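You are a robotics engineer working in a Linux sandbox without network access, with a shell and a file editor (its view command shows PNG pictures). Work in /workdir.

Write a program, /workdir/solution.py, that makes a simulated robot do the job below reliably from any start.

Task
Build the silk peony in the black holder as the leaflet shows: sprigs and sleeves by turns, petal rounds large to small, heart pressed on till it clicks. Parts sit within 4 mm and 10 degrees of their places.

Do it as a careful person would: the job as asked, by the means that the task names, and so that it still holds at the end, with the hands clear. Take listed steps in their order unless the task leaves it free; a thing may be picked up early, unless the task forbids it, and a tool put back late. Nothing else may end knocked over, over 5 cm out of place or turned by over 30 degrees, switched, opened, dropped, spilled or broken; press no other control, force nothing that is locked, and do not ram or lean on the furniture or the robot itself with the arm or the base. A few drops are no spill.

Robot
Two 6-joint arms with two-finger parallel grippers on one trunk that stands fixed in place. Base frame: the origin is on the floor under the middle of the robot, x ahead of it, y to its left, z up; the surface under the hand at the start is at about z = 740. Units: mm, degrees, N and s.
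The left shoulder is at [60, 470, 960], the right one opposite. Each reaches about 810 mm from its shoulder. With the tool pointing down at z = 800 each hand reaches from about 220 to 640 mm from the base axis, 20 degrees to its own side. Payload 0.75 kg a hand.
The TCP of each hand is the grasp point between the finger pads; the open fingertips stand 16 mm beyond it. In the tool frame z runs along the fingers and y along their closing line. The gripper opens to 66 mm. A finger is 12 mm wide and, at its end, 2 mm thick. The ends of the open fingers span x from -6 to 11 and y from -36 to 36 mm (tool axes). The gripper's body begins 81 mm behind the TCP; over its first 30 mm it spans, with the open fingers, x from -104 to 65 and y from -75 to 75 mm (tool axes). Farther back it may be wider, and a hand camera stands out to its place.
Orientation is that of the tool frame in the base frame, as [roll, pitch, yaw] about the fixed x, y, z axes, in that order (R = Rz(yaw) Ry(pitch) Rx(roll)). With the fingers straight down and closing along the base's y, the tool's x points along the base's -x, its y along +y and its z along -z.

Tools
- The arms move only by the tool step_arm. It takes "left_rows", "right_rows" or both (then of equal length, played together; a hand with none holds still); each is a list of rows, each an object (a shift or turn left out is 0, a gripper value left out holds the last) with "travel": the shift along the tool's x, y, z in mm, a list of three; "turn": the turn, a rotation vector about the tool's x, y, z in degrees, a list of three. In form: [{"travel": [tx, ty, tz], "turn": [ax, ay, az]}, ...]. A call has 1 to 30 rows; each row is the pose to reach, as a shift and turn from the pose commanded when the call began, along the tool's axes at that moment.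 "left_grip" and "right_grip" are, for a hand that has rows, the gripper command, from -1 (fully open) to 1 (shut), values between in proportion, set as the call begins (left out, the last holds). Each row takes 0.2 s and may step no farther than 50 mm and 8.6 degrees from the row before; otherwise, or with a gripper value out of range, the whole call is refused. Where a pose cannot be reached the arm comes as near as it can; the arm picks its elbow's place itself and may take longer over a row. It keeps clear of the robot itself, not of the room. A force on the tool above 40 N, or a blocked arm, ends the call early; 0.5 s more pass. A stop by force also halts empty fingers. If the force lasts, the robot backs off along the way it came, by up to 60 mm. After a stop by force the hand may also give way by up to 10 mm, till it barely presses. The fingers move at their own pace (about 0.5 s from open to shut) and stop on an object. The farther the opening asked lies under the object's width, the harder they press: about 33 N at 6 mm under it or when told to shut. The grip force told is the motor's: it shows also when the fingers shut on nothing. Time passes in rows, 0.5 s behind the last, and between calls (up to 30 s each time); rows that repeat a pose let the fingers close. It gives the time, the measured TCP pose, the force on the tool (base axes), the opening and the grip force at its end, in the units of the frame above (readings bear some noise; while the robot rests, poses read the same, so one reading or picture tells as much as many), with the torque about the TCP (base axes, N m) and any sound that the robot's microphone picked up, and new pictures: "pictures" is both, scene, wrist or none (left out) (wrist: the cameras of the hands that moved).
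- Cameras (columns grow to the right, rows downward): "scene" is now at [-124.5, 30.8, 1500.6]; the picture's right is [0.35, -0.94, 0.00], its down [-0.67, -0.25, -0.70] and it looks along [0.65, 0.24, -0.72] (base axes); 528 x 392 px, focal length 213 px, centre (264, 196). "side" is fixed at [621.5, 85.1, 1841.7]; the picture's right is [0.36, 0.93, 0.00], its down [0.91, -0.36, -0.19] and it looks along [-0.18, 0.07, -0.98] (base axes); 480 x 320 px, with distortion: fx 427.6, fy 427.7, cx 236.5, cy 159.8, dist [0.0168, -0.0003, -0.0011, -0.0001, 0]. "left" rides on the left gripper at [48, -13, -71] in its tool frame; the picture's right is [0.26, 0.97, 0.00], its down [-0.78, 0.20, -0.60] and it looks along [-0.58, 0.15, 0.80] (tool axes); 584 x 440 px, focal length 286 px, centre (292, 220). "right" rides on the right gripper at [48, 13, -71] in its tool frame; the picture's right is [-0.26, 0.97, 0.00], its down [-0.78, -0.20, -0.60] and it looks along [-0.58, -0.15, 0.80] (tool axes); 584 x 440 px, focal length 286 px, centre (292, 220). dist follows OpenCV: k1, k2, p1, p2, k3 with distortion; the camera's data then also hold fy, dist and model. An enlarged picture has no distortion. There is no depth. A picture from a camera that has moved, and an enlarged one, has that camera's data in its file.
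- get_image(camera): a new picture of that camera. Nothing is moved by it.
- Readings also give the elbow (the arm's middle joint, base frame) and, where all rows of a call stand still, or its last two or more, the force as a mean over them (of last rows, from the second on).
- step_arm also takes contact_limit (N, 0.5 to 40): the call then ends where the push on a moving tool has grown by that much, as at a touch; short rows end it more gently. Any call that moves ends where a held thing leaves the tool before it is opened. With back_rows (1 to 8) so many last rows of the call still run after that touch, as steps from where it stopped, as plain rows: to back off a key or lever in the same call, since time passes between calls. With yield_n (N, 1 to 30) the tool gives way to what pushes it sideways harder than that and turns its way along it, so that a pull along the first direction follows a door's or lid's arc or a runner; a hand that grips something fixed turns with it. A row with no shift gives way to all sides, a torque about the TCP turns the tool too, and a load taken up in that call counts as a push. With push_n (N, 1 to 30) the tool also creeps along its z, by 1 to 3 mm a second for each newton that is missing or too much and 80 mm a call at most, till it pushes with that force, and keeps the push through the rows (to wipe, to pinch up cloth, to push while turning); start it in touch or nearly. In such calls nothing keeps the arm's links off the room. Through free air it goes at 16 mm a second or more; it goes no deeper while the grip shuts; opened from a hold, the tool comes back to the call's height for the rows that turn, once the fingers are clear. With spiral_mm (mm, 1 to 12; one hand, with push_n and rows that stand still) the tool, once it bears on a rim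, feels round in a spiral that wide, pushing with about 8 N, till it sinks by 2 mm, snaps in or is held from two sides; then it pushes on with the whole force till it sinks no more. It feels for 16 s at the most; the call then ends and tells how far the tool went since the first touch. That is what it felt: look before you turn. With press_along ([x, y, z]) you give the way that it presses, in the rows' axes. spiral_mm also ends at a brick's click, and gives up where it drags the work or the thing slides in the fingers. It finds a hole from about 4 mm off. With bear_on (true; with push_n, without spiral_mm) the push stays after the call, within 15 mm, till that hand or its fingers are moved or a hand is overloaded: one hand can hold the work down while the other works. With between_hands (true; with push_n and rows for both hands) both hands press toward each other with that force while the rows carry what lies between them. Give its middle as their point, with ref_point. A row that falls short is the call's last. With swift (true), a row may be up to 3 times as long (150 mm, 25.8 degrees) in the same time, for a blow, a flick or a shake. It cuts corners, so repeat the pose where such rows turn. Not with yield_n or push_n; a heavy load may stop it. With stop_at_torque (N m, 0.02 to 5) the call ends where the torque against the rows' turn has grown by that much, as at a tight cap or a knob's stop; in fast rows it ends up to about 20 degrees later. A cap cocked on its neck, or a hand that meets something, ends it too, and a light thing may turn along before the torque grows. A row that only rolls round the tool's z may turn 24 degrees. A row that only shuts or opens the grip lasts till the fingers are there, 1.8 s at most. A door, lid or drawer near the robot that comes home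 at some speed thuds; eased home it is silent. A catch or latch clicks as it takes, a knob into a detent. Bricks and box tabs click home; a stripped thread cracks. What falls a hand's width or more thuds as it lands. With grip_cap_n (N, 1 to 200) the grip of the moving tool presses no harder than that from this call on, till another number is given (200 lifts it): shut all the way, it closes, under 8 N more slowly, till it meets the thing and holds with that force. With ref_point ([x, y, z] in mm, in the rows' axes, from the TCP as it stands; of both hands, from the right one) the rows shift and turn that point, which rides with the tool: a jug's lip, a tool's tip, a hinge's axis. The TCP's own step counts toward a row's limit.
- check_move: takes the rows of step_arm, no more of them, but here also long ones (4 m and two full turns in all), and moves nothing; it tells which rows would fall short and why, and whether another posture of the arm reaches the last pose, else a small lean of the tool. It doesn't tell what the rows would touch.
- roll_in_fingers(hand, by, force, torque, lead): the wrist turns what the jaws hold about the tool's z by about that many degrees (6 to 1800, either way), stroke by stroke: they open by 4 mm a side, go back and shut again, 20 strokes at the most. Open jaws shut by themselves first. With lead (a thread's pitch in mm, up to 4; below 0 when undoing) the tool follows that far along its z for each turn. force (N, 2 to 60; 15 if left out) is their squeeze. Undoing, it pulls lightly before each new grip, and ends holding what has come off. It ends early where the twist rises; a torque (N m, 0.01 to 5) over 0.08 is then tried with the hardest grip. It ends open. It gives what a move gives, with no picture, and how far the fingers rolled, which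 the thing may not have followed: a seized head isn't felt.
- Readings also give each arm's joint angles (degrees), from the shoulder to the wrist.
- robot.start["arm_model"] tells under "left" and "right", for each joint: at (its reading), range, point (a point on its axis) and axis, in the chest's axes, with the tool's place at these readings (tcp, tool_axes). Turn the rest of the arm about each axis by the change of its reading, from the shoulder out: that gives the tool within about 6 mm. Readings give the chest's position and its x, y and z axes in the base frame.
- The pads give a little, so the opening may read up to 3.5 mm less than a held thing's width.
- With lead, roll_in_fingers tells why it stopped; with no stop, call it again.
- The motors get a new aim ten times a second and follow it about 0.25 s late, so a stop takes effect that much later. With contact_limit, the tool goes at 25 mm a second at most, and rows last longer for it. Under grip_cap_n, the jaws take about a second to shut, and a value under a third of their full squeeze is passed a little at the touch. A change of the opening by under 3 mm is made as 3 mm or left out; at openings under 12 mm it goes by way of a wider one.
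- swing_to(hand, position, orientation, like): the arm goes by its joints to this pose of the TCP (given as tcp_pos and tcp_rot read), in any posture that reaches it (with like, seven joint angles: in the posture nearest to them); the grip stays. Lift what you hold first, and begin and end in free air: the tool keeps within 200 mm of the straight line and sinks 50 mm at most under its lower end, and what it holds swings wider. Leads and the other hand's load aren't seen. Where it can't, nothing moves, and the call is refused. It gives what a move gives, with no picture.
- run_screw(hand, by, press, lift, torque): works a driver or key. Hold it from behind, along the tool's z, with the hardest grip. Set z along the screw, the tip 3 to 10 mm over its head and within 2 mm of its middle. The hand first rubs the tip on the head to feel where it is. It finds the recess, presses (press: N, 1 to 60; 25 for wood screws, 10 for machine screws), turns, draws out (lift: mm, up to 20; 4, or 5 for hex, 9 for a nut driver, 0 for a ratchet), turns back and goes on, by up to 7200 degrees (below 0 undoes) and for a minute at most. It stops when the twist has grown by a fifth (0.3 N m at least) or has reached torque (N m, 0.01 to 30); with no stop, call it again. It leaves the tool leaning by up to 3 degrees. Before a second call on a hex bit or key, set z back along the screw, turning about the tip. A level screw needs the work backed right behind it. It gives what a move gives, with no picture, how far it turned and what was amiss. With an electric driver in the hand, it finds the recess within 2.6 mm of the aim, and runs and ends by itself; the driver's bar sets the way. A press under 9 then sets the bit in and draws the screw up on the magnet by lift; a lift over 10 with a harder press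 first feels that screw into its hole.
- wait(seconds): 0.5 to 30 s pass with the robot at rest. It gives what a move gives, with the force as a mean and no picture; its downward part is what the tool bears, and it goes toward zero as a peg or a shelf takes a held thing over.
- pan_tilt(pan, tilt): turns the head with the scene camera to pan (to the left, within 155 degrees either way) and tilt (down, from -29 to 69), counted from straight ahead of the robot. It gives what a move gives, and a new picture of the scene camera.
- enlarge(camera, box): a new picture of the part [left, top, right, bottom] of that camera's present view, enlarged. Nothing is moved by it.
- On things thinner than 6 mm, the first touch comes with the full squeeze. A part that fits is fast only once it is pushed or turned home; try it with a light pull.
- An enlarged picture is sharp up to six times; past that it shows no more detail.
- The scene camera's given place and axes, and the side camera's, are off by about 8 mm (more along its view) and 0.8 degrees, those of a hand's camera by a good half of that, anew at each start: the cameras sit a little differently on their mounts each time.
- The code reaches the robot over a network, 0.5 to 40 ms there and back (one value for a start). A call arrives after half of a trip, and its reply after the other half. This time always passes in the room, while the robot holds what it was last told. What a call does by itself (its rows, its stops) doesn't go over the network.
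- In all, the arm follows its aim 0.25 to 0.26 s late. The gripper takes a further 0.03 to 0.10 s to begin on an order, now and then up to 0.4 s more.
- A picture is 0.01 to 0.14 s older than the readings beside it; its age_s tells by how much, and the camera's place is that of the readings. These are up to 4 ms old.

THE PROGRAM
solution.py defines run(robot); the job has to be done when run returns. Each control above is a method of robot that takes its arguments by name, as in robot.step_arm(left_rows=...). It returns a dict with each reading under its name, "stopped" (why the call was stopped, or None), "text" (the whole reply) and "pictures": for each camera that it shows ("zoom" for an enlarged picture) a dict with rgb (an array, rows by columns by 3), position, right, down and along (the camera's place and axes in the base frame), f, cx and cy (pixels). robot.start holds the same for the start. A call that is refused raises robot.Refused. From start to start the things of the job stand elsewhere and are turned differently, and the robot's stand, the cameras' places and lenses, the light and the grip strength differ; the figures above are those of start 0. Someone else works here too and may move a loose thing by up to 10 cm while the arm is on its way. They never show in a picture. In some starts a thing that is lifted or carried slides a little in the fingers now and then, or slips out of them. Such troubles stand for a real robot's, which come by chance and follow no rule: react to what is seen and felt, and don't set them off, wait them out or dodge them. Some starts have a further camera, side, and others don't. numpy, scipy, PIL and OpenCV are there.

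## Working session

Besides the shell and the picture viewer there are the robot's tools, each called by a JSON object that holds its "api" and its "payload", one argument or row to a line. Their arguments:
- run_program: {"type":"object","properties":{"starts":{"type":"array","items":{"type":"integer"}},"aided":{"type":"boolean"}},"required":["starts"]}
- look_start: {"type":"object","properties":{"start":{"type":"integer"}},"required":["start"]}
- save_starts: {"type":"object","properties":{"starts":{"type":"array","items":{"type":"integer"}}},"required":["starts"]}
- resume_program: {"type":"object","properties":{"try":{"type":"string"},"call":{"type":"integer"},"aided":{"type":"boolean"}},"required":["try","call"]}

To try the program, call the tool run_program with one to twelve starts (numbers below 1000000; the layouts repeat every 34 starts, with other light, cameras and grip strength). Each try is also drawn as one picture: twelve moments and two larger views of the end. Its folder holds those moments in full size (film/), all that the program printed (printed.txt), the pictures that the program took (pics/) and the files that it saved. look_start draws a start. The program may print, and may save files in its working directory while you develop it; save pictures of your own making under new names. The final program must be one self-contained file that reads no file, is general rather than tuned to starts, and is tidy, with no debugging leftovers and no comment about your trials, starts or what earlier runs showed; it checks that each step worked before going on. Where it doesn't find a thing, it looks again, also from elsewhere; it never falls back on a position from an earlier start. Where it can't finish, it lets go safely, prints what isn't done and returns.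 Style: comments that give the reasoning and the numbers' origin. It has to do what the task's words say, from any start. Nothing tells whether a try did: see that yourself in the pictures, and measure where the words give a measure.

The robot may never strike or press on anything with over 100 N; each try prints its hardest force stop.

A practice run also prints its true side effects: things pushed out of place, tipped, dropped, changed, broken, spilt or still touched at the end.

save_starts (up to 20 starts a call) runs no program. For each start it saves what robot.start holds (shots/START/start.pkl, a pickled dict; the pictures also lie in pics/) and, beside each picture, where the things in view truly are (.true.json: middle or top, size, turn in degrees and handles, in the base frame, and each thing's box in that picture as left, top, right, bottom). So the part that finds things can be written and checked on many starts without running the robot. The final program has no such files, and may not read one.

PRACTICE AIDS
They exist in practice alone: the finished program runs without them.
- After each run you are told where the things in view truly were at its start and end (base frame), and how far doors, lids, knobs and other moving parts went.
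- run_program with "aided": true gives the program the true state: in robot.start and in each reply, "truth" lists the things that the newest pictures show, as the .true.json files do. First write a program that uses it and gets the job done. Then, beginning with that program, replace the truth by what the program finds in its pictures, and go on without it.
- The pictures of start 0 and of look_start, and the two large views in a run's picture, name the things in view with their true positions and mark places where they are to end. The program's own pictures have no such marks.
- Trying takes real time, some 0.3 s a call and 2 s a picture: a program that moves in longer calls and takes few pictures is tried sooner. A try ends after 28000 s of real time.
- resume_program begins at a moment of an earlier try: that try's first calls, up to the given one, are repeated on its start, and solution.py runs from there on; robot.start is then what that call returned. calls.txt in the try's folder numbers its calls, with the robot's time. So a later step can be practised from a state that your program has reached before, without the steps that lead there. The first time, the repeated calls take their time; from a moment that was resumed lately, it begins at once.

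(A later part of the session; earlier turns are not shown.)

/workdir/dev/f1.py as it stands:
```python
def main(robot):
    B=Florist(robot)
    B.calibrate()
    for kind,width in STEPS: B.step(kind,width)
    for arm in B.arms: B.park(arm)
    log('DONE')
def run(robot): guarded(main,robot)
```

```bash
cd /workdir && ls && wc -l src/*.py dev/f1.py && cat src/80_flower.py
```

```text
__pycache__
dev
pics
runs
shots
solution.py
src
start0
tools
view
  111 src/10_base.py
  206 src/20_arm.py
  253 src/30_survey.py
  110 src/35_close.py
   79 src/40_calibrate.py
  151 src/50_room.py
  267 src/70_job.py
  235 src/80_flower.py
   26 src/dev_head.py
    7 dev/f1.py
 1445 total
# ---------------------------------------------------------------- the flower

# The leaflet's steps, as kind and width.
STEPS = ([("stem", 0)] + [("sprig", 0), ("sleeve", 0)] * 3 + [("calyx", 0)] + [("round", width) for width in CUP_HEIGHT]
         + [("stamen", 0), ("heart", 0)])
COLLAR = TABLE + 72         # where the stem's thick foot ends; the first sprig rests on it
HOVER = 50                  # this far above the tip, a camera level with the tip sees into a hub from 14 degrees below


class Florist(Bench):
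    """The left hand threads, since the holder stands on its side; the right hand's camera guides it."""

    def __init__(self, robot):
        super().__init__(robot)
        self.ring = None                # top of the holder's bore
        self.seat = COLLAR              # where the next part will rest
        self.leaves = None              # direction of the last sprig's leaves

    def depth(self, part, grasp):
        """How far the part's underside is led below the tip: near to its seat, but the wire stays 20 mm off the gripper."""
        if part.kind == "heart":
            return TIP - self.seat
        if grasp.width > 20:            # fingers outside the part must stay above the petals' rims
            return TIP - max(top for _, top in self.flower[1:]) + grasp.height - 3.5
        return min(TIP - self.seat - 4, 85)

    def threading_yaw(self, part, grasp, bend, staggered=True):
        """A yaw at which the left hand can lead the part down the wire, its elbow and wrist bent by that much at least."""
        out = azimuth_of(self.left.outward(self.tip))
        yaws = out + np.array(sorted(range(-180, 180, 15), key=abs))
        if part.kind == "sprig" and staggered:      # the leaflet shows each sprig 60 degrees on from the one below
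            leaves = out - 60 if self.leaves is None else self.leaves + 60
            yaws = grasp.yaw + leaves - part.yaw + np.array([0, 180])
        for yaw in yaws:
            axes = grasp.upright(yaw)
            ends = [self.left.solve(self.tip + height * UP - axes @ grasp.foot, axes) for height in (HOVER + 15, 0, -85)]
            if all(joints is not None and min(joints[2], joints[4] + 10) > bend and abs(joints[[3, 5]]).max() < 190 - bend for joints in ends):
                return yaw
        return None

    def threading_grasp(self, part, staggered=True):
        """The best way for the left hand to take the part where it stands and thread it; None if there is none."""
        grasps = list(itertools.islice(self.grasps(self.left, part, self.heights(part)), 150))
        for bend, grasp in itertools.product((42, 31), grasps):
            if part.kind == "stem" or self.threading_yaw(part, grasp, bend, staggered) is not None:
                return grasp
        return None

    def fetch(self, kind, width):
        """Get such a part into the left hand, clearing it and bringing it within reach as needed."""
        for _ in range(8):
            if not self.find(kind, width):
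                raise Trouble(f"no {Part(kind, UP, width=width)} is in sight")
            part = min(self.find(kind, width), key=lambda part: norm(part.top - SHOULDER["left"]))
            gaps = {other: min(norm((other.top - middle)[:2]) - radius for middle, radius, _ in part.discs())
                    for other in self.parts if other is not part and other.kind in ("sleeve", "calyx", "stamen", "heart")}
            nearest = sorted((other for other in gaps if gaps[other] < 40), key=gaps.get)
            if kind == "sprig" and nearest and gaps[nearest[0]] < 9 and self.relocate(nearest[0], self.threading_grasp):
                continue                # it may have stood on a leaf
            if grasp := self.threading_grasp(part):
                if self.take(self.left, part, grasp):
                    return
            elif not self.relocate(part, self.threading_grasp):
                if grasp := self.threading_grasp(part, staggered=False):
                    if self.take(self.left, part, grasp):
                        return
                elif not any(self.relocate(other, self.threading_grasp) for other in nearest):
                    break
        raise Trouble(f"the {part} cannot be reached")

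    def plant(self):
        """Stand the stem in the holder, thick foot down."""
        arm, _, grasp = self.held
        if not self.find("holder"):
            raise Trouble("the holder is not in sight")
        ring = self.find("holder")[0].top
        yaw = azimuth_of(arm.outward(ring)) - 30        # straight outward, the wrist would be stretched out
        axes = grasp.upright(yaw)
        arm.shift(50 * UP)
        self.travel(arm, arm.solve(ring + 60 * UP - axes @ grasp.foot, axes))
        arm.approach(grasp.foot, ring + 45 * UP, axes)
        self.robot.enlarge(camera="scene", box=enlarge_box(View(self.robot.start["pictures"]["scene"], *self.scene), ring, 100))
        self.come_down(arm, grasp.foot, ring + 2 * UP, axes)
        for depth in (2, 6, 12, 18, 24):
            miss = arm.approach(grasp.foot, ring - depth * UP, pace=3)
            log("in", depth, miss)
        self.let_go(30 * UP - 70 * heading(yaw))
        self.ring, self.tip, self.flower = ring, at_height(ring, TIP), [(8, TIP + 4)]

    def watch_poses(self):
        """Two postures of the right arm, up to 80 degrees apart, whose camera has tip and hub in clear view from the side."""
        arm, room_at, found = self.right, self.room_for(self.right), {}
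        rise = -12 if max(top for _, top in self.flower[1:] + [(0, 0)]) < TIP - 20 else 0       # over the petals' rims
        needed = cylinder(self.tip, 14, TIP - 10, TIP + HOVER + 8)
        for azimuth in range(10, 130, 5):
            for distance, tilt, swing in itertools.product((205, 230, 260, 300), (78, 66), (0, -12, 12, -22, 22)):
                axes = lean(azimuth + swing, tilt)
                eye = self.tip + rise * UP - distance * heading(azimuth)
                joints = arm.solve(eye - axes @ arm.camera_on_hand(arm.errors)[0], axes)
                if joints is not None and joints[4] > 20 and arm.sees(joints, needed) and room_at(joints)[0] > 30:
                    found[azimuth] = joints, distance
                    break
        pairs = [(a, b) for a, b in itertools.combinations(found, 2) if b - a >= 35]
        if not pairs:
            raise Trouble("the right hand finds no place to watch the wire from")
        pair = min(pairs, key=lambda pair: abs(pair[1] - pair[0] - 80) + sum(found[a][1] for a in pair) / 4)
        log("watch", [(a, found[a][1]) for a in pair])
        return sorted((found[a][0] for a in pair), key=lambda joints: norm(joints - arm.joints()))

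    def sight(self):
        """Where the left hand has to bring its grasp's foot, for the hole to meet the tip.

        Tip and hole are in the same pictures, so the watching camera's own errors cancel."""
        _, part, grasp = self.held
        arm, views, feet, tips, holes = self.right, [], [], [], []
        arm.set_opening(66)
        bare = np.clip(TIP - max(top for _, top in self.flower[1:] + [(0, 0)]) - 1, 2.5, 6)
        for joints in self.watch_poses():
            self.travel(arm, joints)
            views.append(arm.look(self.tip + HOVER / 2 * UP, 105))
            feet.append(self.left.point(grasp.foot))        # the waiting arm creeps by a millimetre or two
            tips.append(find_tip(views[-1], arm.white, self.tip, 12, bare))
            holes.append(match_hole(views[-1], arm.white, part, 26, feet[-1])[0])
            dump("foot", feet[-1], self.tip, str(part))
        if any(pixel is None for pixel in tips):
            raise Trouble("the wire's tip is not in sight")
        if any(pixel is None for pixel in holes):
            raise Trouble(f"the hole of the {part} is not in sight")
        tip, tip_miss = triangulate(views, tips)
        for view, pixel, foot in zip(views, tips, feet):
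            view.place = tip - view.ray(pixel) * norm(tip - view.place) - foot
        offset, miss = triangulate(views, holes)
        log("sight", part, "tip", tip - self.tip, round(tip_miss, 2), "hole", offset, round(miss, 2))
        if miss > 1 or tip_miss > 3:
            raise Trouble("the two views of the wire disagree")
        self.tip = at_height(tip, TIP)
        return tip - offset

    def sink(self, aim, by, axes=None):
        """Lower the command by so much and steer the foot over aim. Gives what the foot then lacks to aim."""
        arm, _, grasp = self.held
        arm.approach(grasp.foot, at_height(aim, arm.point(grasp.foot)[2] - max(by, 0)), axes, pace=4)
        return aim - arm.point(grasp.foot)

    def enter(self, aim, axes):
        """Bring the hole down over the tip. False if the hub came to rest on the tip instead."""
        arm, _, grasp = self.held
        lack = aim - arm.point(grasp.foot)
        for height in (34, 22, 14, 9, 6, 4):
            lack = self.sink(aim, -lack[2] - height, axes if height > 10 else None)
        # The 2.2 mm tip finds the 5 mm hole from 1.4 mm off; half of that is kept for the error of sight.
        for count in range(14):
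            if norm(lack[:2]) < 0.45 and lack[2] > -3:
                break
            lack = self.sink(aim, min(-lack[2] - 1.5, 0.8))
        log("above", count, lack)
        # The joints' friction alone may hold the hand back by 7 mm.
        for _ in range(int((12 - lack[2]) / 2.5) + 1):
            lack = self.sink(aim, 2.5)
            log("enter", lack, arm.value("wrist_force"))
            if lack[2] > 4:
                return True
        return False

    def thread(self):
        """Lead the held part onto the wire and down it, and let go."""
        arm, part, grasp = self.held
        yaws = (self.threading_yaw(part, grasp, bend, staggered) for staggered in (True, False) for bend in (40, 29, 22))
        yaw = next((yaw for yaw in yaws if yaw is not None), None)
        if yaw is None:
            raise Trouble(f"the {part} cannot be held over the wire")
        axes = grasp.upright(yaw)
        self.travel(arm, arm.solve(self.tip + (HOVER + 14) * UP - axes @ grasp.foot, axes))
        for height in (HOVER + 5, HOVER):
            arm.approach(grasp.foot, self.tip + height * UP, axes)
        aim = self.sight()
        if not self.enter(aim, axes):
            arm.leave(HOVER * UP)
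            raise Trouble(f"the {part} did not go onto the wire")
        depth, slope = self.depth(part, grasp), (self.ring - self.tip) / (TIP - self.ring[2])
        self.right.look(self.tip, 105)
        if part.kind == "heart":
            self.press(aim)
        else:
            lack = aim - arm.point(grasp.foot)
            for _ in range(int(depth / 12) + 2):
                if lack[2] < depth - 3:
                    lack = self.sink(aim + slope * lack[2] * [1, 1, 0], min(depth - lack[2] - 1, 12))
            log("led", depth, aim - arm.point(grasp.foot))
        if part.kind == "sprig":
            self.leaves = part.yaw + yaw - grasp.yaw
        radius = FLOWER_RADIUS if part.kind == "sprig" else part.discs()[0][1]
        self.seat += HUB_HEIGHT[part.kind]
        self.flower.append((radius, self.seat + part.discs()[-1][2] - part.top[2]))
        self.let_go((TIP + 40 - arm.point(PAD)[2]) * UP)
        self.right.look(self.tip - 20 * UP, 150)

    def press(self, aim):
        arm, _, grasp = self.held
        for step in range(14):
            lack = self.sink(aim, 2)
            log("press", lack, arm.value("wrist_force"), arm.command[0][2] - arm.read()[0][2])
            if "click" in self.link.reply["text"]:
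                break
        self.right.look(self.tip, 70)
        arm.leave(UP * 0)

    def recover(self):
        """Get the hands clear and see anew how things stand."""
        for arm in self.arms:
            if not (self.holds() and arm is self.held[0]):
                arm.load = arm.load[:0]
                if arm.opening() < 15:
                    arm.set_opening(22)
            if arm.point(PAD)[2] < TABLE + 60:
                arm.leave(75 * UP)
            arm.settle()
        if not self.holds():
            self.held = None
        self.survey()

    def step(self, kind, width):
        for self.setbacks in range(4):
            try:
                if self.setbacks:
                    self.recover()
                if not self.held:
                    self.fetch(kind, width)
                return self.plant() if kind == "stem" else self.thread()
            except Trouble as trouble:
                log("TROUBLE", trouble)
                last = trouble
        raise last
```

```bash
cd /workdir && cat src/70_job.py
```

```text
# ----------------------------------------------------------------- the table

class Bench:
    """Seeing and moving things on the table."""

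    def __init__(self, robot):
        self.link, self.robot = Link(robot), robot
        self.left, self.right = Arm(self.link, "left"), Arm(self.link, "right")
        self.arms = [self.left, self.right]
        self.scene = self.white = self.room = None
        self.parts = []                     # what stands on the table
        self.tip, self.flower = None, []    # the wire's tip, and radius and top of the stem and of each part on it
        self.held = None                    # arm, part and grasp
        self.setbacks = 0                   # within the present step

    def find(self, kind, width=0):
        return [part for part in self.parts if part.kind == kind and part.width == width]

    def heights(self, without=None, extra=()):
        flower = [(self.tip, radius, top) for radius, top in self.flower + list(extra)]
        return self.room.heights([disc for part in self.parts if part is not without for disc in part.discs()] + flower)

    def other(self, arm):
        return self.right if arm is self.left else self.left

    def room_for(self, arm, heights=None):
        return clearance(arm, self.other(arm), heights or self.heights())

    def travel(self, arm, joints, heights=None):
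        corners = plan_path(arm.joints(), joints, self.room_for(arm, heights))
        log("travel", arm.side, joints, corners and len(corners))
        if corners is None:
            raise Trouble(f"the {arm.side} arm has no free way")
        arm.follow(corners)

    def park(self, arm):
        """Out of the scene camera's view of the table, and out of the other arm's way."""
        joints = arm.solve(np.array([290, -520 * MIRROR[arm.side], 1080.0]), lean(-10 * MIRROR[arm.side], 10))
        if self.room is None:               # the hands start far above the table
            arm.follow([joints])
        elif abs(arm.joints() - joints).max() > 8:
            self.travel(arm, joints)

    def scene_views(self):
        whole = View(self.robot.start["pictures"]["scene"], *self.scene)
        boxes = [enlarge_box(whole, np.array([x, y, TABLE]), 400) for y in (-290, -20, 230, 480) for x in (370, 640)]
        return [View(self.robot.enlarge(camera="scene", box=box)["pictures"]["zoom"], *self.scene) for box in boxes]

    def survey(self, views=None):
        if views is None:
            for arm in self.arms:
                self.park(arm)
            views = self.scene_views()
        flower = cylinder(self.tip, max(self.flower)[0] + 6, TABLE + 68, TIP + 8) if self.flower else None
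        survey = Survey(views, self.white, flower)
        self.parts, self.room = survey.parts, Room(survey)
        log("survey", [(str(p), p.top.round().tolist()) for p in self.parts])

    def calibrate(self):
        """The readings are degrees off. The hubs, seen from many postures and by the scene camera, tell by how much."""
        for arm in self.arms:
            self.park(arm)
        told = self.scene = told_pose(self.link.move("pan_tilt", pan=8, tilt=47)["pictures"]["scene"])
        tiles = self.scene_views()
        self.white = table_colour(tiles)
        self.survey(tiles)
        studies = []
        for arm in self.arms:
            views = []
            for joints in study_poses(arm, [part.top for part in self.parts if part.kind in ("round", "holder", "sprig")], 14):
                self.travel(arm, joints)
                views.append(arm.look())
            self.park(arm)
            arm.covered, arm.corners = find_fingers(arm, views)
            for view in views:
                view.covered = arm.covered
            arm.white = table_colour(views)
            studies.append((views, arm.white))
        # First only the rounds and the holder, which cannot be mistaken for each other; then every hole, close to its place.
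        for window, kinds in ((60, ("round", "holder")), (9, ("round", "holder", "sprig", "calyx", "sleeve"))):
            parts = [part for part in self.parts if part.kind in kinds]
            sightings = [[(number, pixel - view.centre, view.focal, view.joints) for view in views for number, part in enumerate(parts)
                          if views is tiles or norm(view.place - part.top) < 450
                          if (pixel := find_hole(view, white, part, 9 if views is tiles else window)) is not None]
                         for views, white in studies + [(tiles, self.white)]]
            if min(map(len, sightings)) < 8:
                raise Trouble("too few hubs were seen to calibrate the arms")
            values, miss = adjust(self.arms, told, parts, sightings)
            self.scene = told[0] + values[36:39], turn(values[39:42]) @ told[1]
            for arm, errors, (views, _) in zip(self.arms, values[:36].reshape(2, 18), studies):
                arm.errors = errors
                for view in views:
                    view.place, view.axes = arm.camera(view.joints)
            for view in tiles:
                view.place, view.axes = self.scene
            self.survey(tiles)
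        log("calibrated", miss, list(map(len, sightings)), values[:42])
        for part, top in zip(parts, values[42:].reshape(-1, 3)):
            twin = min(self.find(part.kind, part.width), key=lambda other: norm(other.top - top))
            if norm(twin.top - top) < 14:
                twin.top = top

    def fits(self, arm, grasp, heights, elbow):
        """Whether the arm gets to the grasp and out again, its elbow bent by that much at least, touching nothing."""
        joints = arm.solve(grasp.tcp, grasp.axes)
        return (joints is not None and joints[2] > elbow
                and (grasp.tcp - HAND * grasp.axes[:, 2])[0] > 258      # check_move refuses low wrists nearer than 250
                and heights.gap(grasp.tcp + finger_points(grasp.opening + 1) @ grasp.axes.T, exact=True) > 0.5
                and heights.gap(arm_points(arm, joints, BODY))[0] > 8
                and arm.solve(grasp.tcp + 45 * UP - 8 * arm.outward(grasp.tcp), grasp.axes) is not None)

    def grasps(self, arm, part, heights, elbows=(36, 22)):
        """The ways in which the arm can take the part, best first."""
        out = azimuth_of(arm.outward(part.top))
        if part.lying():                  # leaning back, so that a quarter turn forward sets it upright
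            halves = (0, 180) if part.kind == "sleeve" else (0,)
            options = [(abs(tilt + 30) / 10, azimuth_of(part.axis) + half, tilt) for half in halves for tilt in (-30, -15, 0, 15, 30)]
        else:
            yaws = [(0, out + swing) for swing in range(-180, 180, 15)]
            if part.kind == "sprig":        # the fingers must come down between the leaves
                yaws = [(abs(skew) / 12, part.yaw + half + skew) for half in (0, 180) for skew in range(-40, 41, 10)]
            options = [(cost + abs(tilt - 18) / 8, yaw, tilt) for cost, yaw in yaws for tilt in (-25, -12, 0, 10, 18, 24, 30, 34, 37, 40)]
        random = np.random.default_rng(self.setbacks)       # what has failed is not tried in just the same way again
        options.sort(key=lambda option: option[0] + abs(wrap(option[1] - out)) / 45 + min(self.setbacks, 1) * random.uniform())
        if norm((part.top - SHOULDER[arm.side])[:2]) < 770:
            for elbow, (_, yaw, tilt) in itertools.product(elbows, options):
                if self.fits(arm, grasp := Grasp(part, yaw, tilt), heights, elbow):
                    yield grasp

    def come_down(self, arm, offset, point, axes):
        """Ever shorter steps, all downward and outward: joints that never reverse keep their lag, so the last is exact."""
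        out, pushes = arm.outward(point), []
        for height in (28, 18, 11, 6, 3, 1, 0, 0, 0, 0):
            goal = point + height * (UP - 0.2 * out)
            goal[2] = min(goal[2], arm.point(offset)[2])
            arm.approach(offset, goal, axes if height > 10 else None, pace=4)
            miss = point - arm.point(offset)
            pushes.append(arm.value("wrist_force")[2])
            if height < 2 and norm(miss[:2]) < 0.7 and miss[2] > -0.6:
                break
            if height < 10 and pushes[-1] > np.median(pushes[:4]) + 5:       # more than friction: it rests on something
                break
        log("down", miss, turn_of(arm.pose()[1] @ axes.T), np.array(pushes))
        return miss

    def inspect(self, arm, part, views):
        """Set the part's place, and how a small one lies, by close pictures from two sides."""
        top, axis, miss = None, UP, np.inf
        if part.kind in PROFILE:
            top, axis, miss = fit_outline(views, arm.white, part)
            log("outline", part, top, axis, miss)
        if miss > 0.45 and not part.lying():        # no outline of its own, or one that merges with a neighbour's
            pixels = [find_hole(view, arm.white, part, 18) for view in views]
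            if all(pixel is not None for pixel in pixels):
                (top, miss), axis = triangulate(views, pixels), UP
        if miss > 1:
            raise Trouble(f"the {part} is not where it was")
        log("inspect", part, top, top - part.top, miss)
        # The depth is the least sure, but the table, the 8 mm pin board and the stem's rest are level and of known height.
        levels = []
        if axis[2] > 0.99:
            axis, levels = UP, TABLE + HUB_HEIGHT[part.kind] + np.array([0, 8])
        elif abs(axis[2]) < 0.14 and part.kind in ("sleeve", "stem"):
            axis, levels = heading(azimuth_of(axis)), (TABLE + 5.5, STEM_REST if part.kind == "stem" else TABLE + 13.5)
        for level in levels:
            if abs(top[2] - level) < 3.5:
                top = views[-1].on_level(views[-1].pixel(top), level)
        part.top, part.axis = top, axis

    def first_look(self, arm, part, grasp, heights):
        """A posture above the grasp and to its side, so that this view and the one from just above it give the depth."""
        hand, out = np.r_[BODY, finger_points(grasp.opening)], arm.outward(part.top)
        needed = np.concatenate([circle(part.top - part.axis * HUB_HEIGHT[part.kind] * share, 14, 8) for share in (0, 0.5, 1)])
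        for aside, up, back in itertools.product((50, -50, 30, -30, 0), (100, 70), (25, 0, 50, -25)):
            joints = arm.solve(grasp.tcp + up * UP - back * out + aside * grasp.axes[:, 1], grasp.axes)
            if joints is not None and arm.sees(joints, needed) and heights.gap(arm_points(arm, joints, hand))[0] > 20:
                return joints
        return arm.solve(grasp.tcp + 45 * UP - 8 * out, grasp.axes)

    def take(self, arm, part, grasp):
        """Look at the part closely, grip it and lift it. False if it lies otherwise than the grasp was meant for."""
        self.park(self.other(arm))
        heights, out = self.heights(), arm.outward(part.top)
        arm.set_opening(grasp.opening)
        self.travel(arm, self.first_look(arm, part, grasp, heights), heights)
        middle, width = part.top - part.axis * HUB_HEIGHT[part.kind] / 2, 50 + 1.4 * HUB_HEIGHT[part.kind]
        views = [arm.look(middle, width + 20)]
        arm.approach(grasp.offset, grasp.point + 42 * UP - 8 * out, grasp.axes)
        views.append(arm.look(middle, width))
        axis = part.axis
        self.inspect(arm, part, views)
        if abs(axis @ part.axis) < 0.7:
            return False
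        grasp = Grasp(part, azimuth_of(part.axis * np.sign(part.axis @ heading(grasp.yaw))) if part.lying() else grasp.yaw, grasp.tilt)
        self.come_down(arm, grasp.offset, grasp.point, grasp.axes)
        arm.set_opening(0, grip_cap_n=grasp.force)
        # The fingers have centred it; along their other axes it sits where it stood.
        tcp, axes = arm.pose()
        grasp.up = unit(axes.T @ grasp.axes @ grasp.up * [1, 0, 1])
        grasp.foot = axes.T @ (grasp.tcp + grasp.axes @ grasp.foot - tcp) * [1, 0, 1]
        log("gripped", part, arm.opening(), grasp.yaw, grasp.tilt, grasp.up, grasp.foot)
        if not -4 < arm.opening() - grasp.width < 2:
            raise Trouble(f"the {part} was not gripped")
        self.parts.remove(part)
        self.held = arm, part, grasp
        arm.load = (np.concatenate([circle(at_height(middle, z), radius, 12) for middle, radius, top in part.discs()[::2]
                                    for z in (top, grasp.point[2] - 4)]) - tcp) @ axes
        arm.leave(75 * UP - 12 * out)
        if not self.holds():
            raise Trouble(f"the {part} did not stay in the fingers")
        return True

    def holds(self):
        return self.held is not None and self.held[0].opening() > self.held[2].width - 5

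    def let_go(self, away):
        arm, _, grasp = self.held
        arm.set_opening(grasp.opening)
        self.held, arm.load = None, arm.load[:0]
        arm.leave(away)

    def free_place(self, arm, part, grasp, heights, wanted):
        """The part as it would stand on the nearest bare spot that is wanted, and the yaw of the hand that puts it there."""
        chart = self.room.chart
        bare = self.room.table & ~grown(~self.room.table, 28) & (heights.exact == TABLE)   # the table's edge shows 25 mm too near
        room = cv2.distanceTransform(bare.astype(np.uint8), cv2.DIST_L2, 5)
        spots = chart.points[::14, ::14].reshape(-1, 3) * [1, 1, 0] + TABLE * UP
        reach = np.array([norm((spots - SHOULDER[side])[:, :2]) for side in (arm.side, "left")])
        cost = norm(spots - part.top) + 2 * np.maximum(0, reach - 560).sum(0) + 6 * np.maximum(0, 45 - room[chart.index(spots)])
        usable = (reach < 680).all(0) & (room[chart.index(spots)] > max(22, part.width / 2 + 9))
        swings = sorted(range(-180, 180, 15), key=abs)
        for spot in spots[usable][np.argsort(cost[usable])][:300]:
            for swing in swings:
                moved = part.moved(spot, swing)
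                if (all(room[chart.index(middle)] > radius + 9 for middle, radius, _ in moved.discs())
                        and self.fits(arm, Grasp(moved, grasp.yaw + swing, grasp.tilt), heights, 32)):
                    if wanted(moved):
                        return moved, grasp.yaw + swing
                    if part.kind != "sprig" and not part.lying():       # the same from all sides
                        break
        return None

    def put(self, moved, yaw):
        """Set the held part down in that place."""
        arm, _, grasp = self.held
        goal, out = Grasp(moved, yaw, grasp.tilt), arm.outward(moved.top)
        axes = goal.axes if moved.lying() else grasp.upright(yaw)
        point = goal.tcp + goal.axes @ goal.foot
        self.travel(arm, arm.solve(point + 45 * UP - 8 * out - axes @ grasp.foot, axes))
        self.come_down(arm, grasp.foot, point, axes)
        self.parts.append(moved)
        self.let_go(75 * UP - 12 * out)

    def relocate(self, part, wanted):
        """Bring the part to a free place that is wanted, with the nearer hand that can. False if neither can."""
        heights = self.heights(part)
        for arm in sorted(self.arms, key=lambda arm: norm(SHOULDER[arm.side] - part.top)):
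            grasp = next(self.grasps(arm, part, heights), None)
            place = grasp and self.free_place(arm, part, grasp, self.heights(), wanted)
            if place:
                log("relocate", part, arm.side, place[0].top, place[1])
                if self.take(arm, part, grasp):
                    self.put(*place)
                return True
        return False
```

```bash
cd /workdir && cat src/10_base.py src/20_arm.py src/dev_head.py dev/f1.py
```

```text
import itertools
import re

import cv2
import numpy as np
from scipy import ndimage
from scipy.optimize import least_squares
from scipy.spatial import cKDTree
from scipy.spatial.transform import Rotation

TABLE = 740.0
UP = np.array([0.0, 0.0, 1.0])


class Trouble(Exception):
    """A step that could not be done; the text says which and why."""


# ------------------------------------------------------------------ geometry

def turn(vector):
    """Rotation matrix (or matrices) of a rotation vector in degrees."""
    return Rotation.from_rotvec(np.array(vector, float), degrees=True).as_matrix()


def turn_of(matrix):
    return Rotation.from_matrix(matrix).as_rotvec(degrees=True)


def norm(vector):
    return np.linalg.norm(vector, axis=-1)


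def unit(vector):
    return np.asarray(vector, float) / norm(vector)[..., None]


def heading(azimuth):
    return np.array([np.cos(np.radians(azimuth)), np.sin(np.radians(azimuth)), 0.0])


def azimuth_of(vector):
    return np.degrees(np.arctan2(vector[1], vector[0]))


def wrap(angle, period=360.0):
    return (angle + period / 2) % period - period / 2


def at_height(point, z):
    return np.array([point[0], point[1], z], float)


def lean(yaw, tilt):
    """Tool axes with the fingers down and leaning toward the azimuth yaw, the hand camera behind them."""
    return turn([0, 0, yaw]) @ turn([0, -tilt, 0]) @ np.diag([-1.0, 1.0, -1.0])


# ---------------------------------------------------------------- kinematics
# Link lengths and joint ranges are those of robot.start["arm_model"]; the third of its seven joints is locked.

SHOULDER = {"left": np.array([60.0, 470.0, 960.0]), "right": np.array([60.0, -470.0, 960.0])}
MIRROR = {"left": -1.0, "right": 1.0}
UPPER_ARM = np.array([60.0, 0.0, 300.0])
FOREARM, HAND = 300.0, 200.0
FLANGE = np.array([[0, 0, 1.0], [0, 1, 0], [-1, 0, 0]])
# The elbow is straight at 11 degrees; 22 costs only 3 mm of reach and leaves room to correct.
JOINT_LOW = np.array([-165.0, -95.0, 22.0, -160.0, -100.0, -160.0])
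JOINT_HIGH = np.array([165.0, 67.0, 160.0, 160.0, 120.0, 160.0])


def about(axis, angle):
    """Rotation matrices about a coordinate axis, for an array of angles."""
    cos, sin = np.cos(np.radians(angle)), np.sin(np.radians(angle))
    i, j = (axis + 1) % 3, (axis + 2) % 3
    matrix = np.zeros(np.shape(angle) + (3, 3))
    matrix[..., axis, axis] = 1
    matrix[..., i, i] = matrix[..., j, j] = cos
    matrix[..., i, j], matrix[..., j, i] = -sin, sin
    return matrix


def forward(side, joints):
    """TCP, tool axes, wrist and elbow for one set of joint angles or for an array of them."""
    q, mirror = np.moveaxis(np.asarray(joints, float), -1, 0), MIRROR[side]
    axes = about(2, mirror * q[0]) @ about(1, q[1])
    elbow = SHOULDER[side] + axes @ UPPER_ARM
    axes = axes @ about(1, q[2] - 90)
    wrist = elbow + FOREARM * axes[..., 0]
    axes = axes @ about(0, mirror * q[3]) @ about(1, q[4]) @ about(0, mirror * q[5])
    return wrist + HAND * axes[..., 0], axes @ FLANGE, wrist, elbow


def inverse(side, tcp, axes, near=None):
    """Joint angles, elbow up; the wrist is bent down unless near asks otherwise. Too far gives a straight elbow."""
    mirror, upper = MIRROR[side], norm(UPPER_ARM)
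    wrist = tcp - HAND * axes[:, 2] - SHOULDER[side]
    waist = azimuth_of(wrist)
    bend = np.arccos(np.clip((wrist @ wrist - upper ** 2 - FOREARM ** 2) / (2 * upper * FOREARM), -1, 1))
    kink = np.arctan2(UPPER_ARM[0], UPPER_ARM[2])
    inner = np.arctan2(FOREARM * np.sin(bend), upper + FOREARM * np.cos(bend))
    shoulder = np.degrees(np.arctan2(norm(wrist[:2]), wrist[2]) - inner - kink)
    elbow = np.degrees(bend + kink)
    rest = (about(2, waist) @ about(1, shoulder + elbow - 90)).T @ axes @ FLANGE.T
    roll, pitch, spin = np.degrees([np.arctan2(rest[1, 0], -rest[2, 0]), np.arccos(np.clip(rest[0, 0], -1, 1)),
                                    np.arctan2(rest[0, 1], rest[0, 2])])
    plain = np.array([mirror * waist, shoulder, elbow, mirror * roll, pitch, mirror * spin])
    flipped = np.r_[plain[:3], wrap(plain[3] + 180), -pitch, wrap(plain[5] + 180)]
    if near is not None and norm(flipped - near) < norm(plain - near):
        return flipped
    return plain


# ------------------------------------------------------------------ pictures

class View:
    """A picture with the best known place of its camera."""

    def __init__(self, picture, place, axes):
        self.covered, self.joints = None, 0     # of a hand's camera: mask of the fingers, and the arm's joint angles
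        self.rgb, self.focal = picture["rgb"], picture["f"]
        self.centre = np.array([picture["cx"], picture["cy"]]) - 0.5     # pixel middles count from 0
        self.place, self.axes = place, axes
        self.size = np.array(self.rgb.shape[1::-1])

    def depth(self, points):
        return (points - self.place) @ self.axes[:, 2]

    def pixel(self, points):
        local = (np.asarray(points, float) - self.place) @ self.axes
        return self.centre + self.focal * local[..., :2] / np.maximum(local[..., 2:], 1.0)

    def ray(self, pixel):
        flat = (np.asarray(pixel, float) - self.centre) / self.focal
        return unit(np.concatenate([flat, np.ones_like(flat[..., :1])], -1) @ self.axes.T)

    def on_level(self, pixel, z):
        ray = self.ray(pixel)
        return self.place + ray * ((z - self.place[2]) / ray[..., 2:])

    def clear(self, pixel):
        return 1 if self.covered is None else 1 - cv2.remap(self.covered.astype(np.uint8), pixel, None, cv2.INTER_NEAREST)

    def shows(self, points, margin=0):
        pixel = self.pixel(points)
        return ((pixel >= margin) & (pixel <= self.size - 1 - margin)).all(-1)


def told_pose(picture):
    axes = np.array([picture["right"], picture["down"], picture["along"]], float).T
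    return np.array(picture["position"], float), Rotation.from_matrix(axes).as_matrix()


def enlarge_box(view, point, width):
    """A box of the picture's own shape round point, about width mm wide there; six times is the sharp limit."""
    half = view.size / 2 * np.clip(width * view.focal / view.depth(point) / view.size[0], 1 / 6, 1)
    middle = np.clip(view.pixel(point), half, view.size - half)
    return [int(round(v)) for v in np.r_[middle - half, middle + half]]


# ---------------------------------------------------------------------- arms

def true_chain(side, joints, errors):
    """forward() with the arm's errors: six joint offsets, then the shift and the turn of its foot."""
    tcp, axes, wrist, elbow = forward(side, joints + errors[:6])
    foot, shoulder = turn(errors[9:12]), SHOULDER[side]
    tcp, wrist, elbow = ((point - shoulder) @ foot.T + shoulder + errors[6:9] for point in (tcp, wrist, elbow))
    return tcp, foot @ axes, wrist, elbow


class Link:
    """The robot, and its last reply that had readings."""

    def __init__(self, robot):
        self.robot, self.reply = robot, robot.start

    def move(self, control, **arguments):
        self.reply = getattr(self.robot, control)(**arguments)
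        return self.reply


class Arm:
    """One arm. Poses in and out are true ones; errors (see calibrate) leads from the readings to them."""

    def __init__(self, link, side):
        self.link, self.robot, self.side = link, link.robot, side
        self.errors = np.zeros(18)          # 12 for true_chain, then the shift and turn of the camera on the hand
        self.command = self.read()          # rows count from the commanded pose, so it is followed here
        self.load = np.zeros((0, 3))        # points on what the hand holds, in tool axes
        self.white = self.covered = self.corners = None     # see calibrate
        tcp, axes = self.command
        place, camera = told_pose(self.robot.start["pictures"][side])
        self.mount = axes.T @ (place - tcp), axes.T @ camera

    def value(self, name):
        return self.link.reply[f"{self.side}_{name}"]

    def read(self):
        angles = Rotation.from_euler("xyz", self.value("tcp_rot"), degrees=True)
        return np.array(self.value("tcp_pos"), float), angles.as_matrix()

    def joints(self, pose=None):
        """Joint angles of a read pose, which is told more finely than the angles are."""
        return inverse(self.side, *(pose or self.read()), np.delete(self.value("joint angles"), 2))

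    def pose(self):
        return true_chain(self.side, self.joints(), self.errors)[:2]

    def point(self, offset):
        tcp, axes = self.pose()
        return tcp + axes @ offset

    def outward(self, point):
        return heading(azimuth_of(point - SHOULDER[self.side]))

    def opening(self):
        return self.value("gripper_width")

    def solve(self, tcp, axes):
        """The joint readings for a true pose; None if it is out of reach or the wrist would be nearly straight."""
        foot, shoulder = turn(self.errors[9:12]), SHOULDER[self.side]
        tcp = foot.T @ (tcp - self.errors[6:9] - shoulder) + shoulder
        joints = inverse(self.side, tcp, foot.T @ axes) - self.errors[:6]
        return joints if (joints > JOINT_LOW).all() and (joints < JOINT_HIGH).all() and joints[4] > 12 else None

    def camera_on_hand(self, errors):
        return self.mount[0] + errors[12:15], turn(errors[15:18]) @ self.mount[1]

    def camera(self, joints, errors=None):
        errors = self.errors if errors is None else errors
        (tcp, axes), (place, turned) = true_chain(self.side, joints, errors)[:2], self.camera_on_hand(errors)
        return tcp + axes @ place, axes @ turned

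    def sees(self, joints, points):
        """Whether the camera would show all the points in that posture, none behind a finger."""
        picture, fingers = self.robot.start["pictures"][self.side], finger_points(self.opening())
        view, hand = View(picture, *self.camera(joints)), View(picture, *self.camera_on_hand(self.errors))
        outlines = [cv2.convexHull(hand.pixel(fingers[way * fingers[:, 1] > 0]).astype(np.float32)) for way in (-1, 1)]
        return view.shows(points).all() and all(cv2.pointPolygonTest(outline, pixel.tolist(), True) < -2
                                                for outline in outlines for pixel in view.pixel(points))

    def view(self, picture):
        place, camera = told_pose(picture)
        axes = camera @ self.mount[1].T
        joints = self.joints((place - axes @ self.mount[0], axes))
        view = View(picture, *self.camera(joints))
        view.joints = joints
        return view

    def look(self, point=None, width=None):
        """A new picture of the hand's camera; with point and width, enlarged to that many mm round the point."""
        if point is None:
            return self.view(self.robot.get_image(camera=self.side)["pictures"][self.side])
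        whole = View(self.robot.start["pictures"][self.side], *self.camera(self.joints()))
        return self.view(self.robot.enlarge(camera=self.side, box=enlarge_box(whole, point, width))["pictures"]["zoom"])

    def play(self, poses, grip=None, **options):
        """Command these read poses, one a row."""
        for first in range(0, len(poses), 30):
            (tcp, axes), rows = self.command, poses[first:first + 30]
            options[f"{self.side}_rows"] = [{"travel": (axes.T @ (p - tcp)).tolist(), "turn": turn_of(axes.T @ a).tolist()} for p, a in rows]
            if grip is not None:
                options[f"{self.side}_grip"] = grip
            reply = self.link.move("step_arm", **options)
            short = re.search(r"out of reach[^:]*: row ([\d, ]+)", reply["text"])
            if short: log("SHORT", len(rows), re.search(r"out of reach.*", reply["text"])[0])
            if reply["stopped"] or short and str(len(rows)) in re.findall(r"\d+", short[1]):
                self.command = self.read()
                raise Trouble(f"the {self.side} arm stopped short: {reply['stopped'] or 'out of reach'}")
            self.command = rows[-1]

    def settle(self):
        """After a stop the commanded pose is known only roughly; a move to an absolute pose makes it exact again."""
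        tcp, axes = self.read()
        self.link.move("swing_to", hand=self.side, position=(tcp + 5 * UP).tolist(), orientation=self.value("tcp_rot"),
                       like=self.value("joint angles"))
        self.command = tcp + 5 * UP, axes

    def follow(self, corners, pace=40):
        """Go straight in joint space through the corners, at most pace mm and 7 degrees a row, easing in and out."""
        corners = np.array([self.joints(self.command), *corners])
        fine = np.concatenate([np.linspace(a, b, 40) for a, b in zip(corners, corners[1:])])
        tcp, axes = forward(self.side, fine)[:2]
        steps = np.maximum(norm(np.diff(tcp, axis=0)) / pace, norm(turn_of(axes[:-1].transpose(0, 2, 1) @ axes[1:])) / 7)
        along = np.r_[0, np.cumsum(steps)]
        speeds = np.r_[0.3, 0.6, np.ones(int(max(0, np.ceil(along[-1] - 1.9)))), 0.6, 0.3, 0.1]
        marks = np.cumsum(speeds) / speeds.sum() * along[-1]
        rows = np.stack([np.interp(marks, along, column) for column in fine.T], -1)
        self.play(list(zip(*forward(self.side, rows)[:2])))

    def shift(self, travel, rotation=(0, 0, 0), pace=10, **options):
        """Move the command by a shift and a turn (base axes), never to where the elbow would be straight."""
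        tcp, axes = self.command
        travel, rotation = np.asarray(travel, float), np.asarray(rotation, float)
        count = int(max(1, np.ceil(norm(travel) / pace), np.ceil(norm(rotation) / 5)))
        poses = []
        for part in np.arange(1, count + 1) / count:
            place, turned = tcp + travel * part, turn(rotation * part) @ axes
            wrist = place - HAND * turned[:, 2] - SHOULDER[self.side]
            poses.append((place - unit(wrist) * max(0, norm(wrist) - 605), turned))
        self.play(poses, **options)

    def leave(self, travel):
        """Move by travel from where the tool is, whatever lead the command has built up."""
        self.shift(travel + (self.read()[0] - self.command[0]) * UP, pace=14)

    def set_opening(self, width, **options):
        self.play([self.command], grip=1 - width / 33, **options)

    def approach(self, offset, point, axes=None, **options):
        """Shift the command by what the tool point offset still lacks to point; the joints' lag carries over."""
        tcp, now = self.pose()
        axes = now if axes is None else axes
        self.shift(point - tcp - axes @ offset, turn_of(axes @ now.T), **options)
        return point - self.point(offset)


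import pickle, time, traceback
np.set_printoptions(precision=2, suppress=True, linewidth=220)
class Rec:
    n=0; t=0
    def __init__(s,robot): s.r=robot; s.start=robot.start; s.Refused=robot.Refused; dump('start',pack(robot.start))
    def __getattr__(s,name):
        def call(**k):
            r=getattr(s.r,name)(**k); Rec.n+=1; Rec.t=r.get('time',Rec.t)
            if 'heard' in r.get('text',''): log('HEARD',[l for l in r['text'].split('\n') if 'heard' in l])
            dump(name,Rec.n,{a:b for a,b in k.items() if 'rows' not in a},pack(r)); return r
        return call
def log(*a):
    with open('log.txt','a') as f: f.write(f'{Rec.n} {Rec.t:.0f}s '+' '.join(str(x) for x in a)+'\n')
def pack(r):
    r=dict(r)
    r['pictures']={k:dict(v,rgb=cv2.imencode('.png',v['rgb'])[1].tobytes()) for k,v in r.get('pictures',{}).items()}
    return r
def dump(tag,*a):
    with open('data.pkl','ab') as f: pickle.dump((tag,)+a,f)
_view=Arm.view
def view(self,picture):
    v=_view(self,picture); dump('view',Rec.n,self.side,v.place,v.axes,self.white); return v
Arm.view=view
def guarded(f,robot):
    try: f(Rec(robot))
    except Exception: log(traceback.format_exc()[-900:])
def main(robot):
    B=Florist(robot)
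    B.calibrate()
    for kind,width in STEPS: B.step(kind,width)
    for arm in B.arms: B.park(arm)
    log('DONE')
def run(robot): guarded(main,robot)
```

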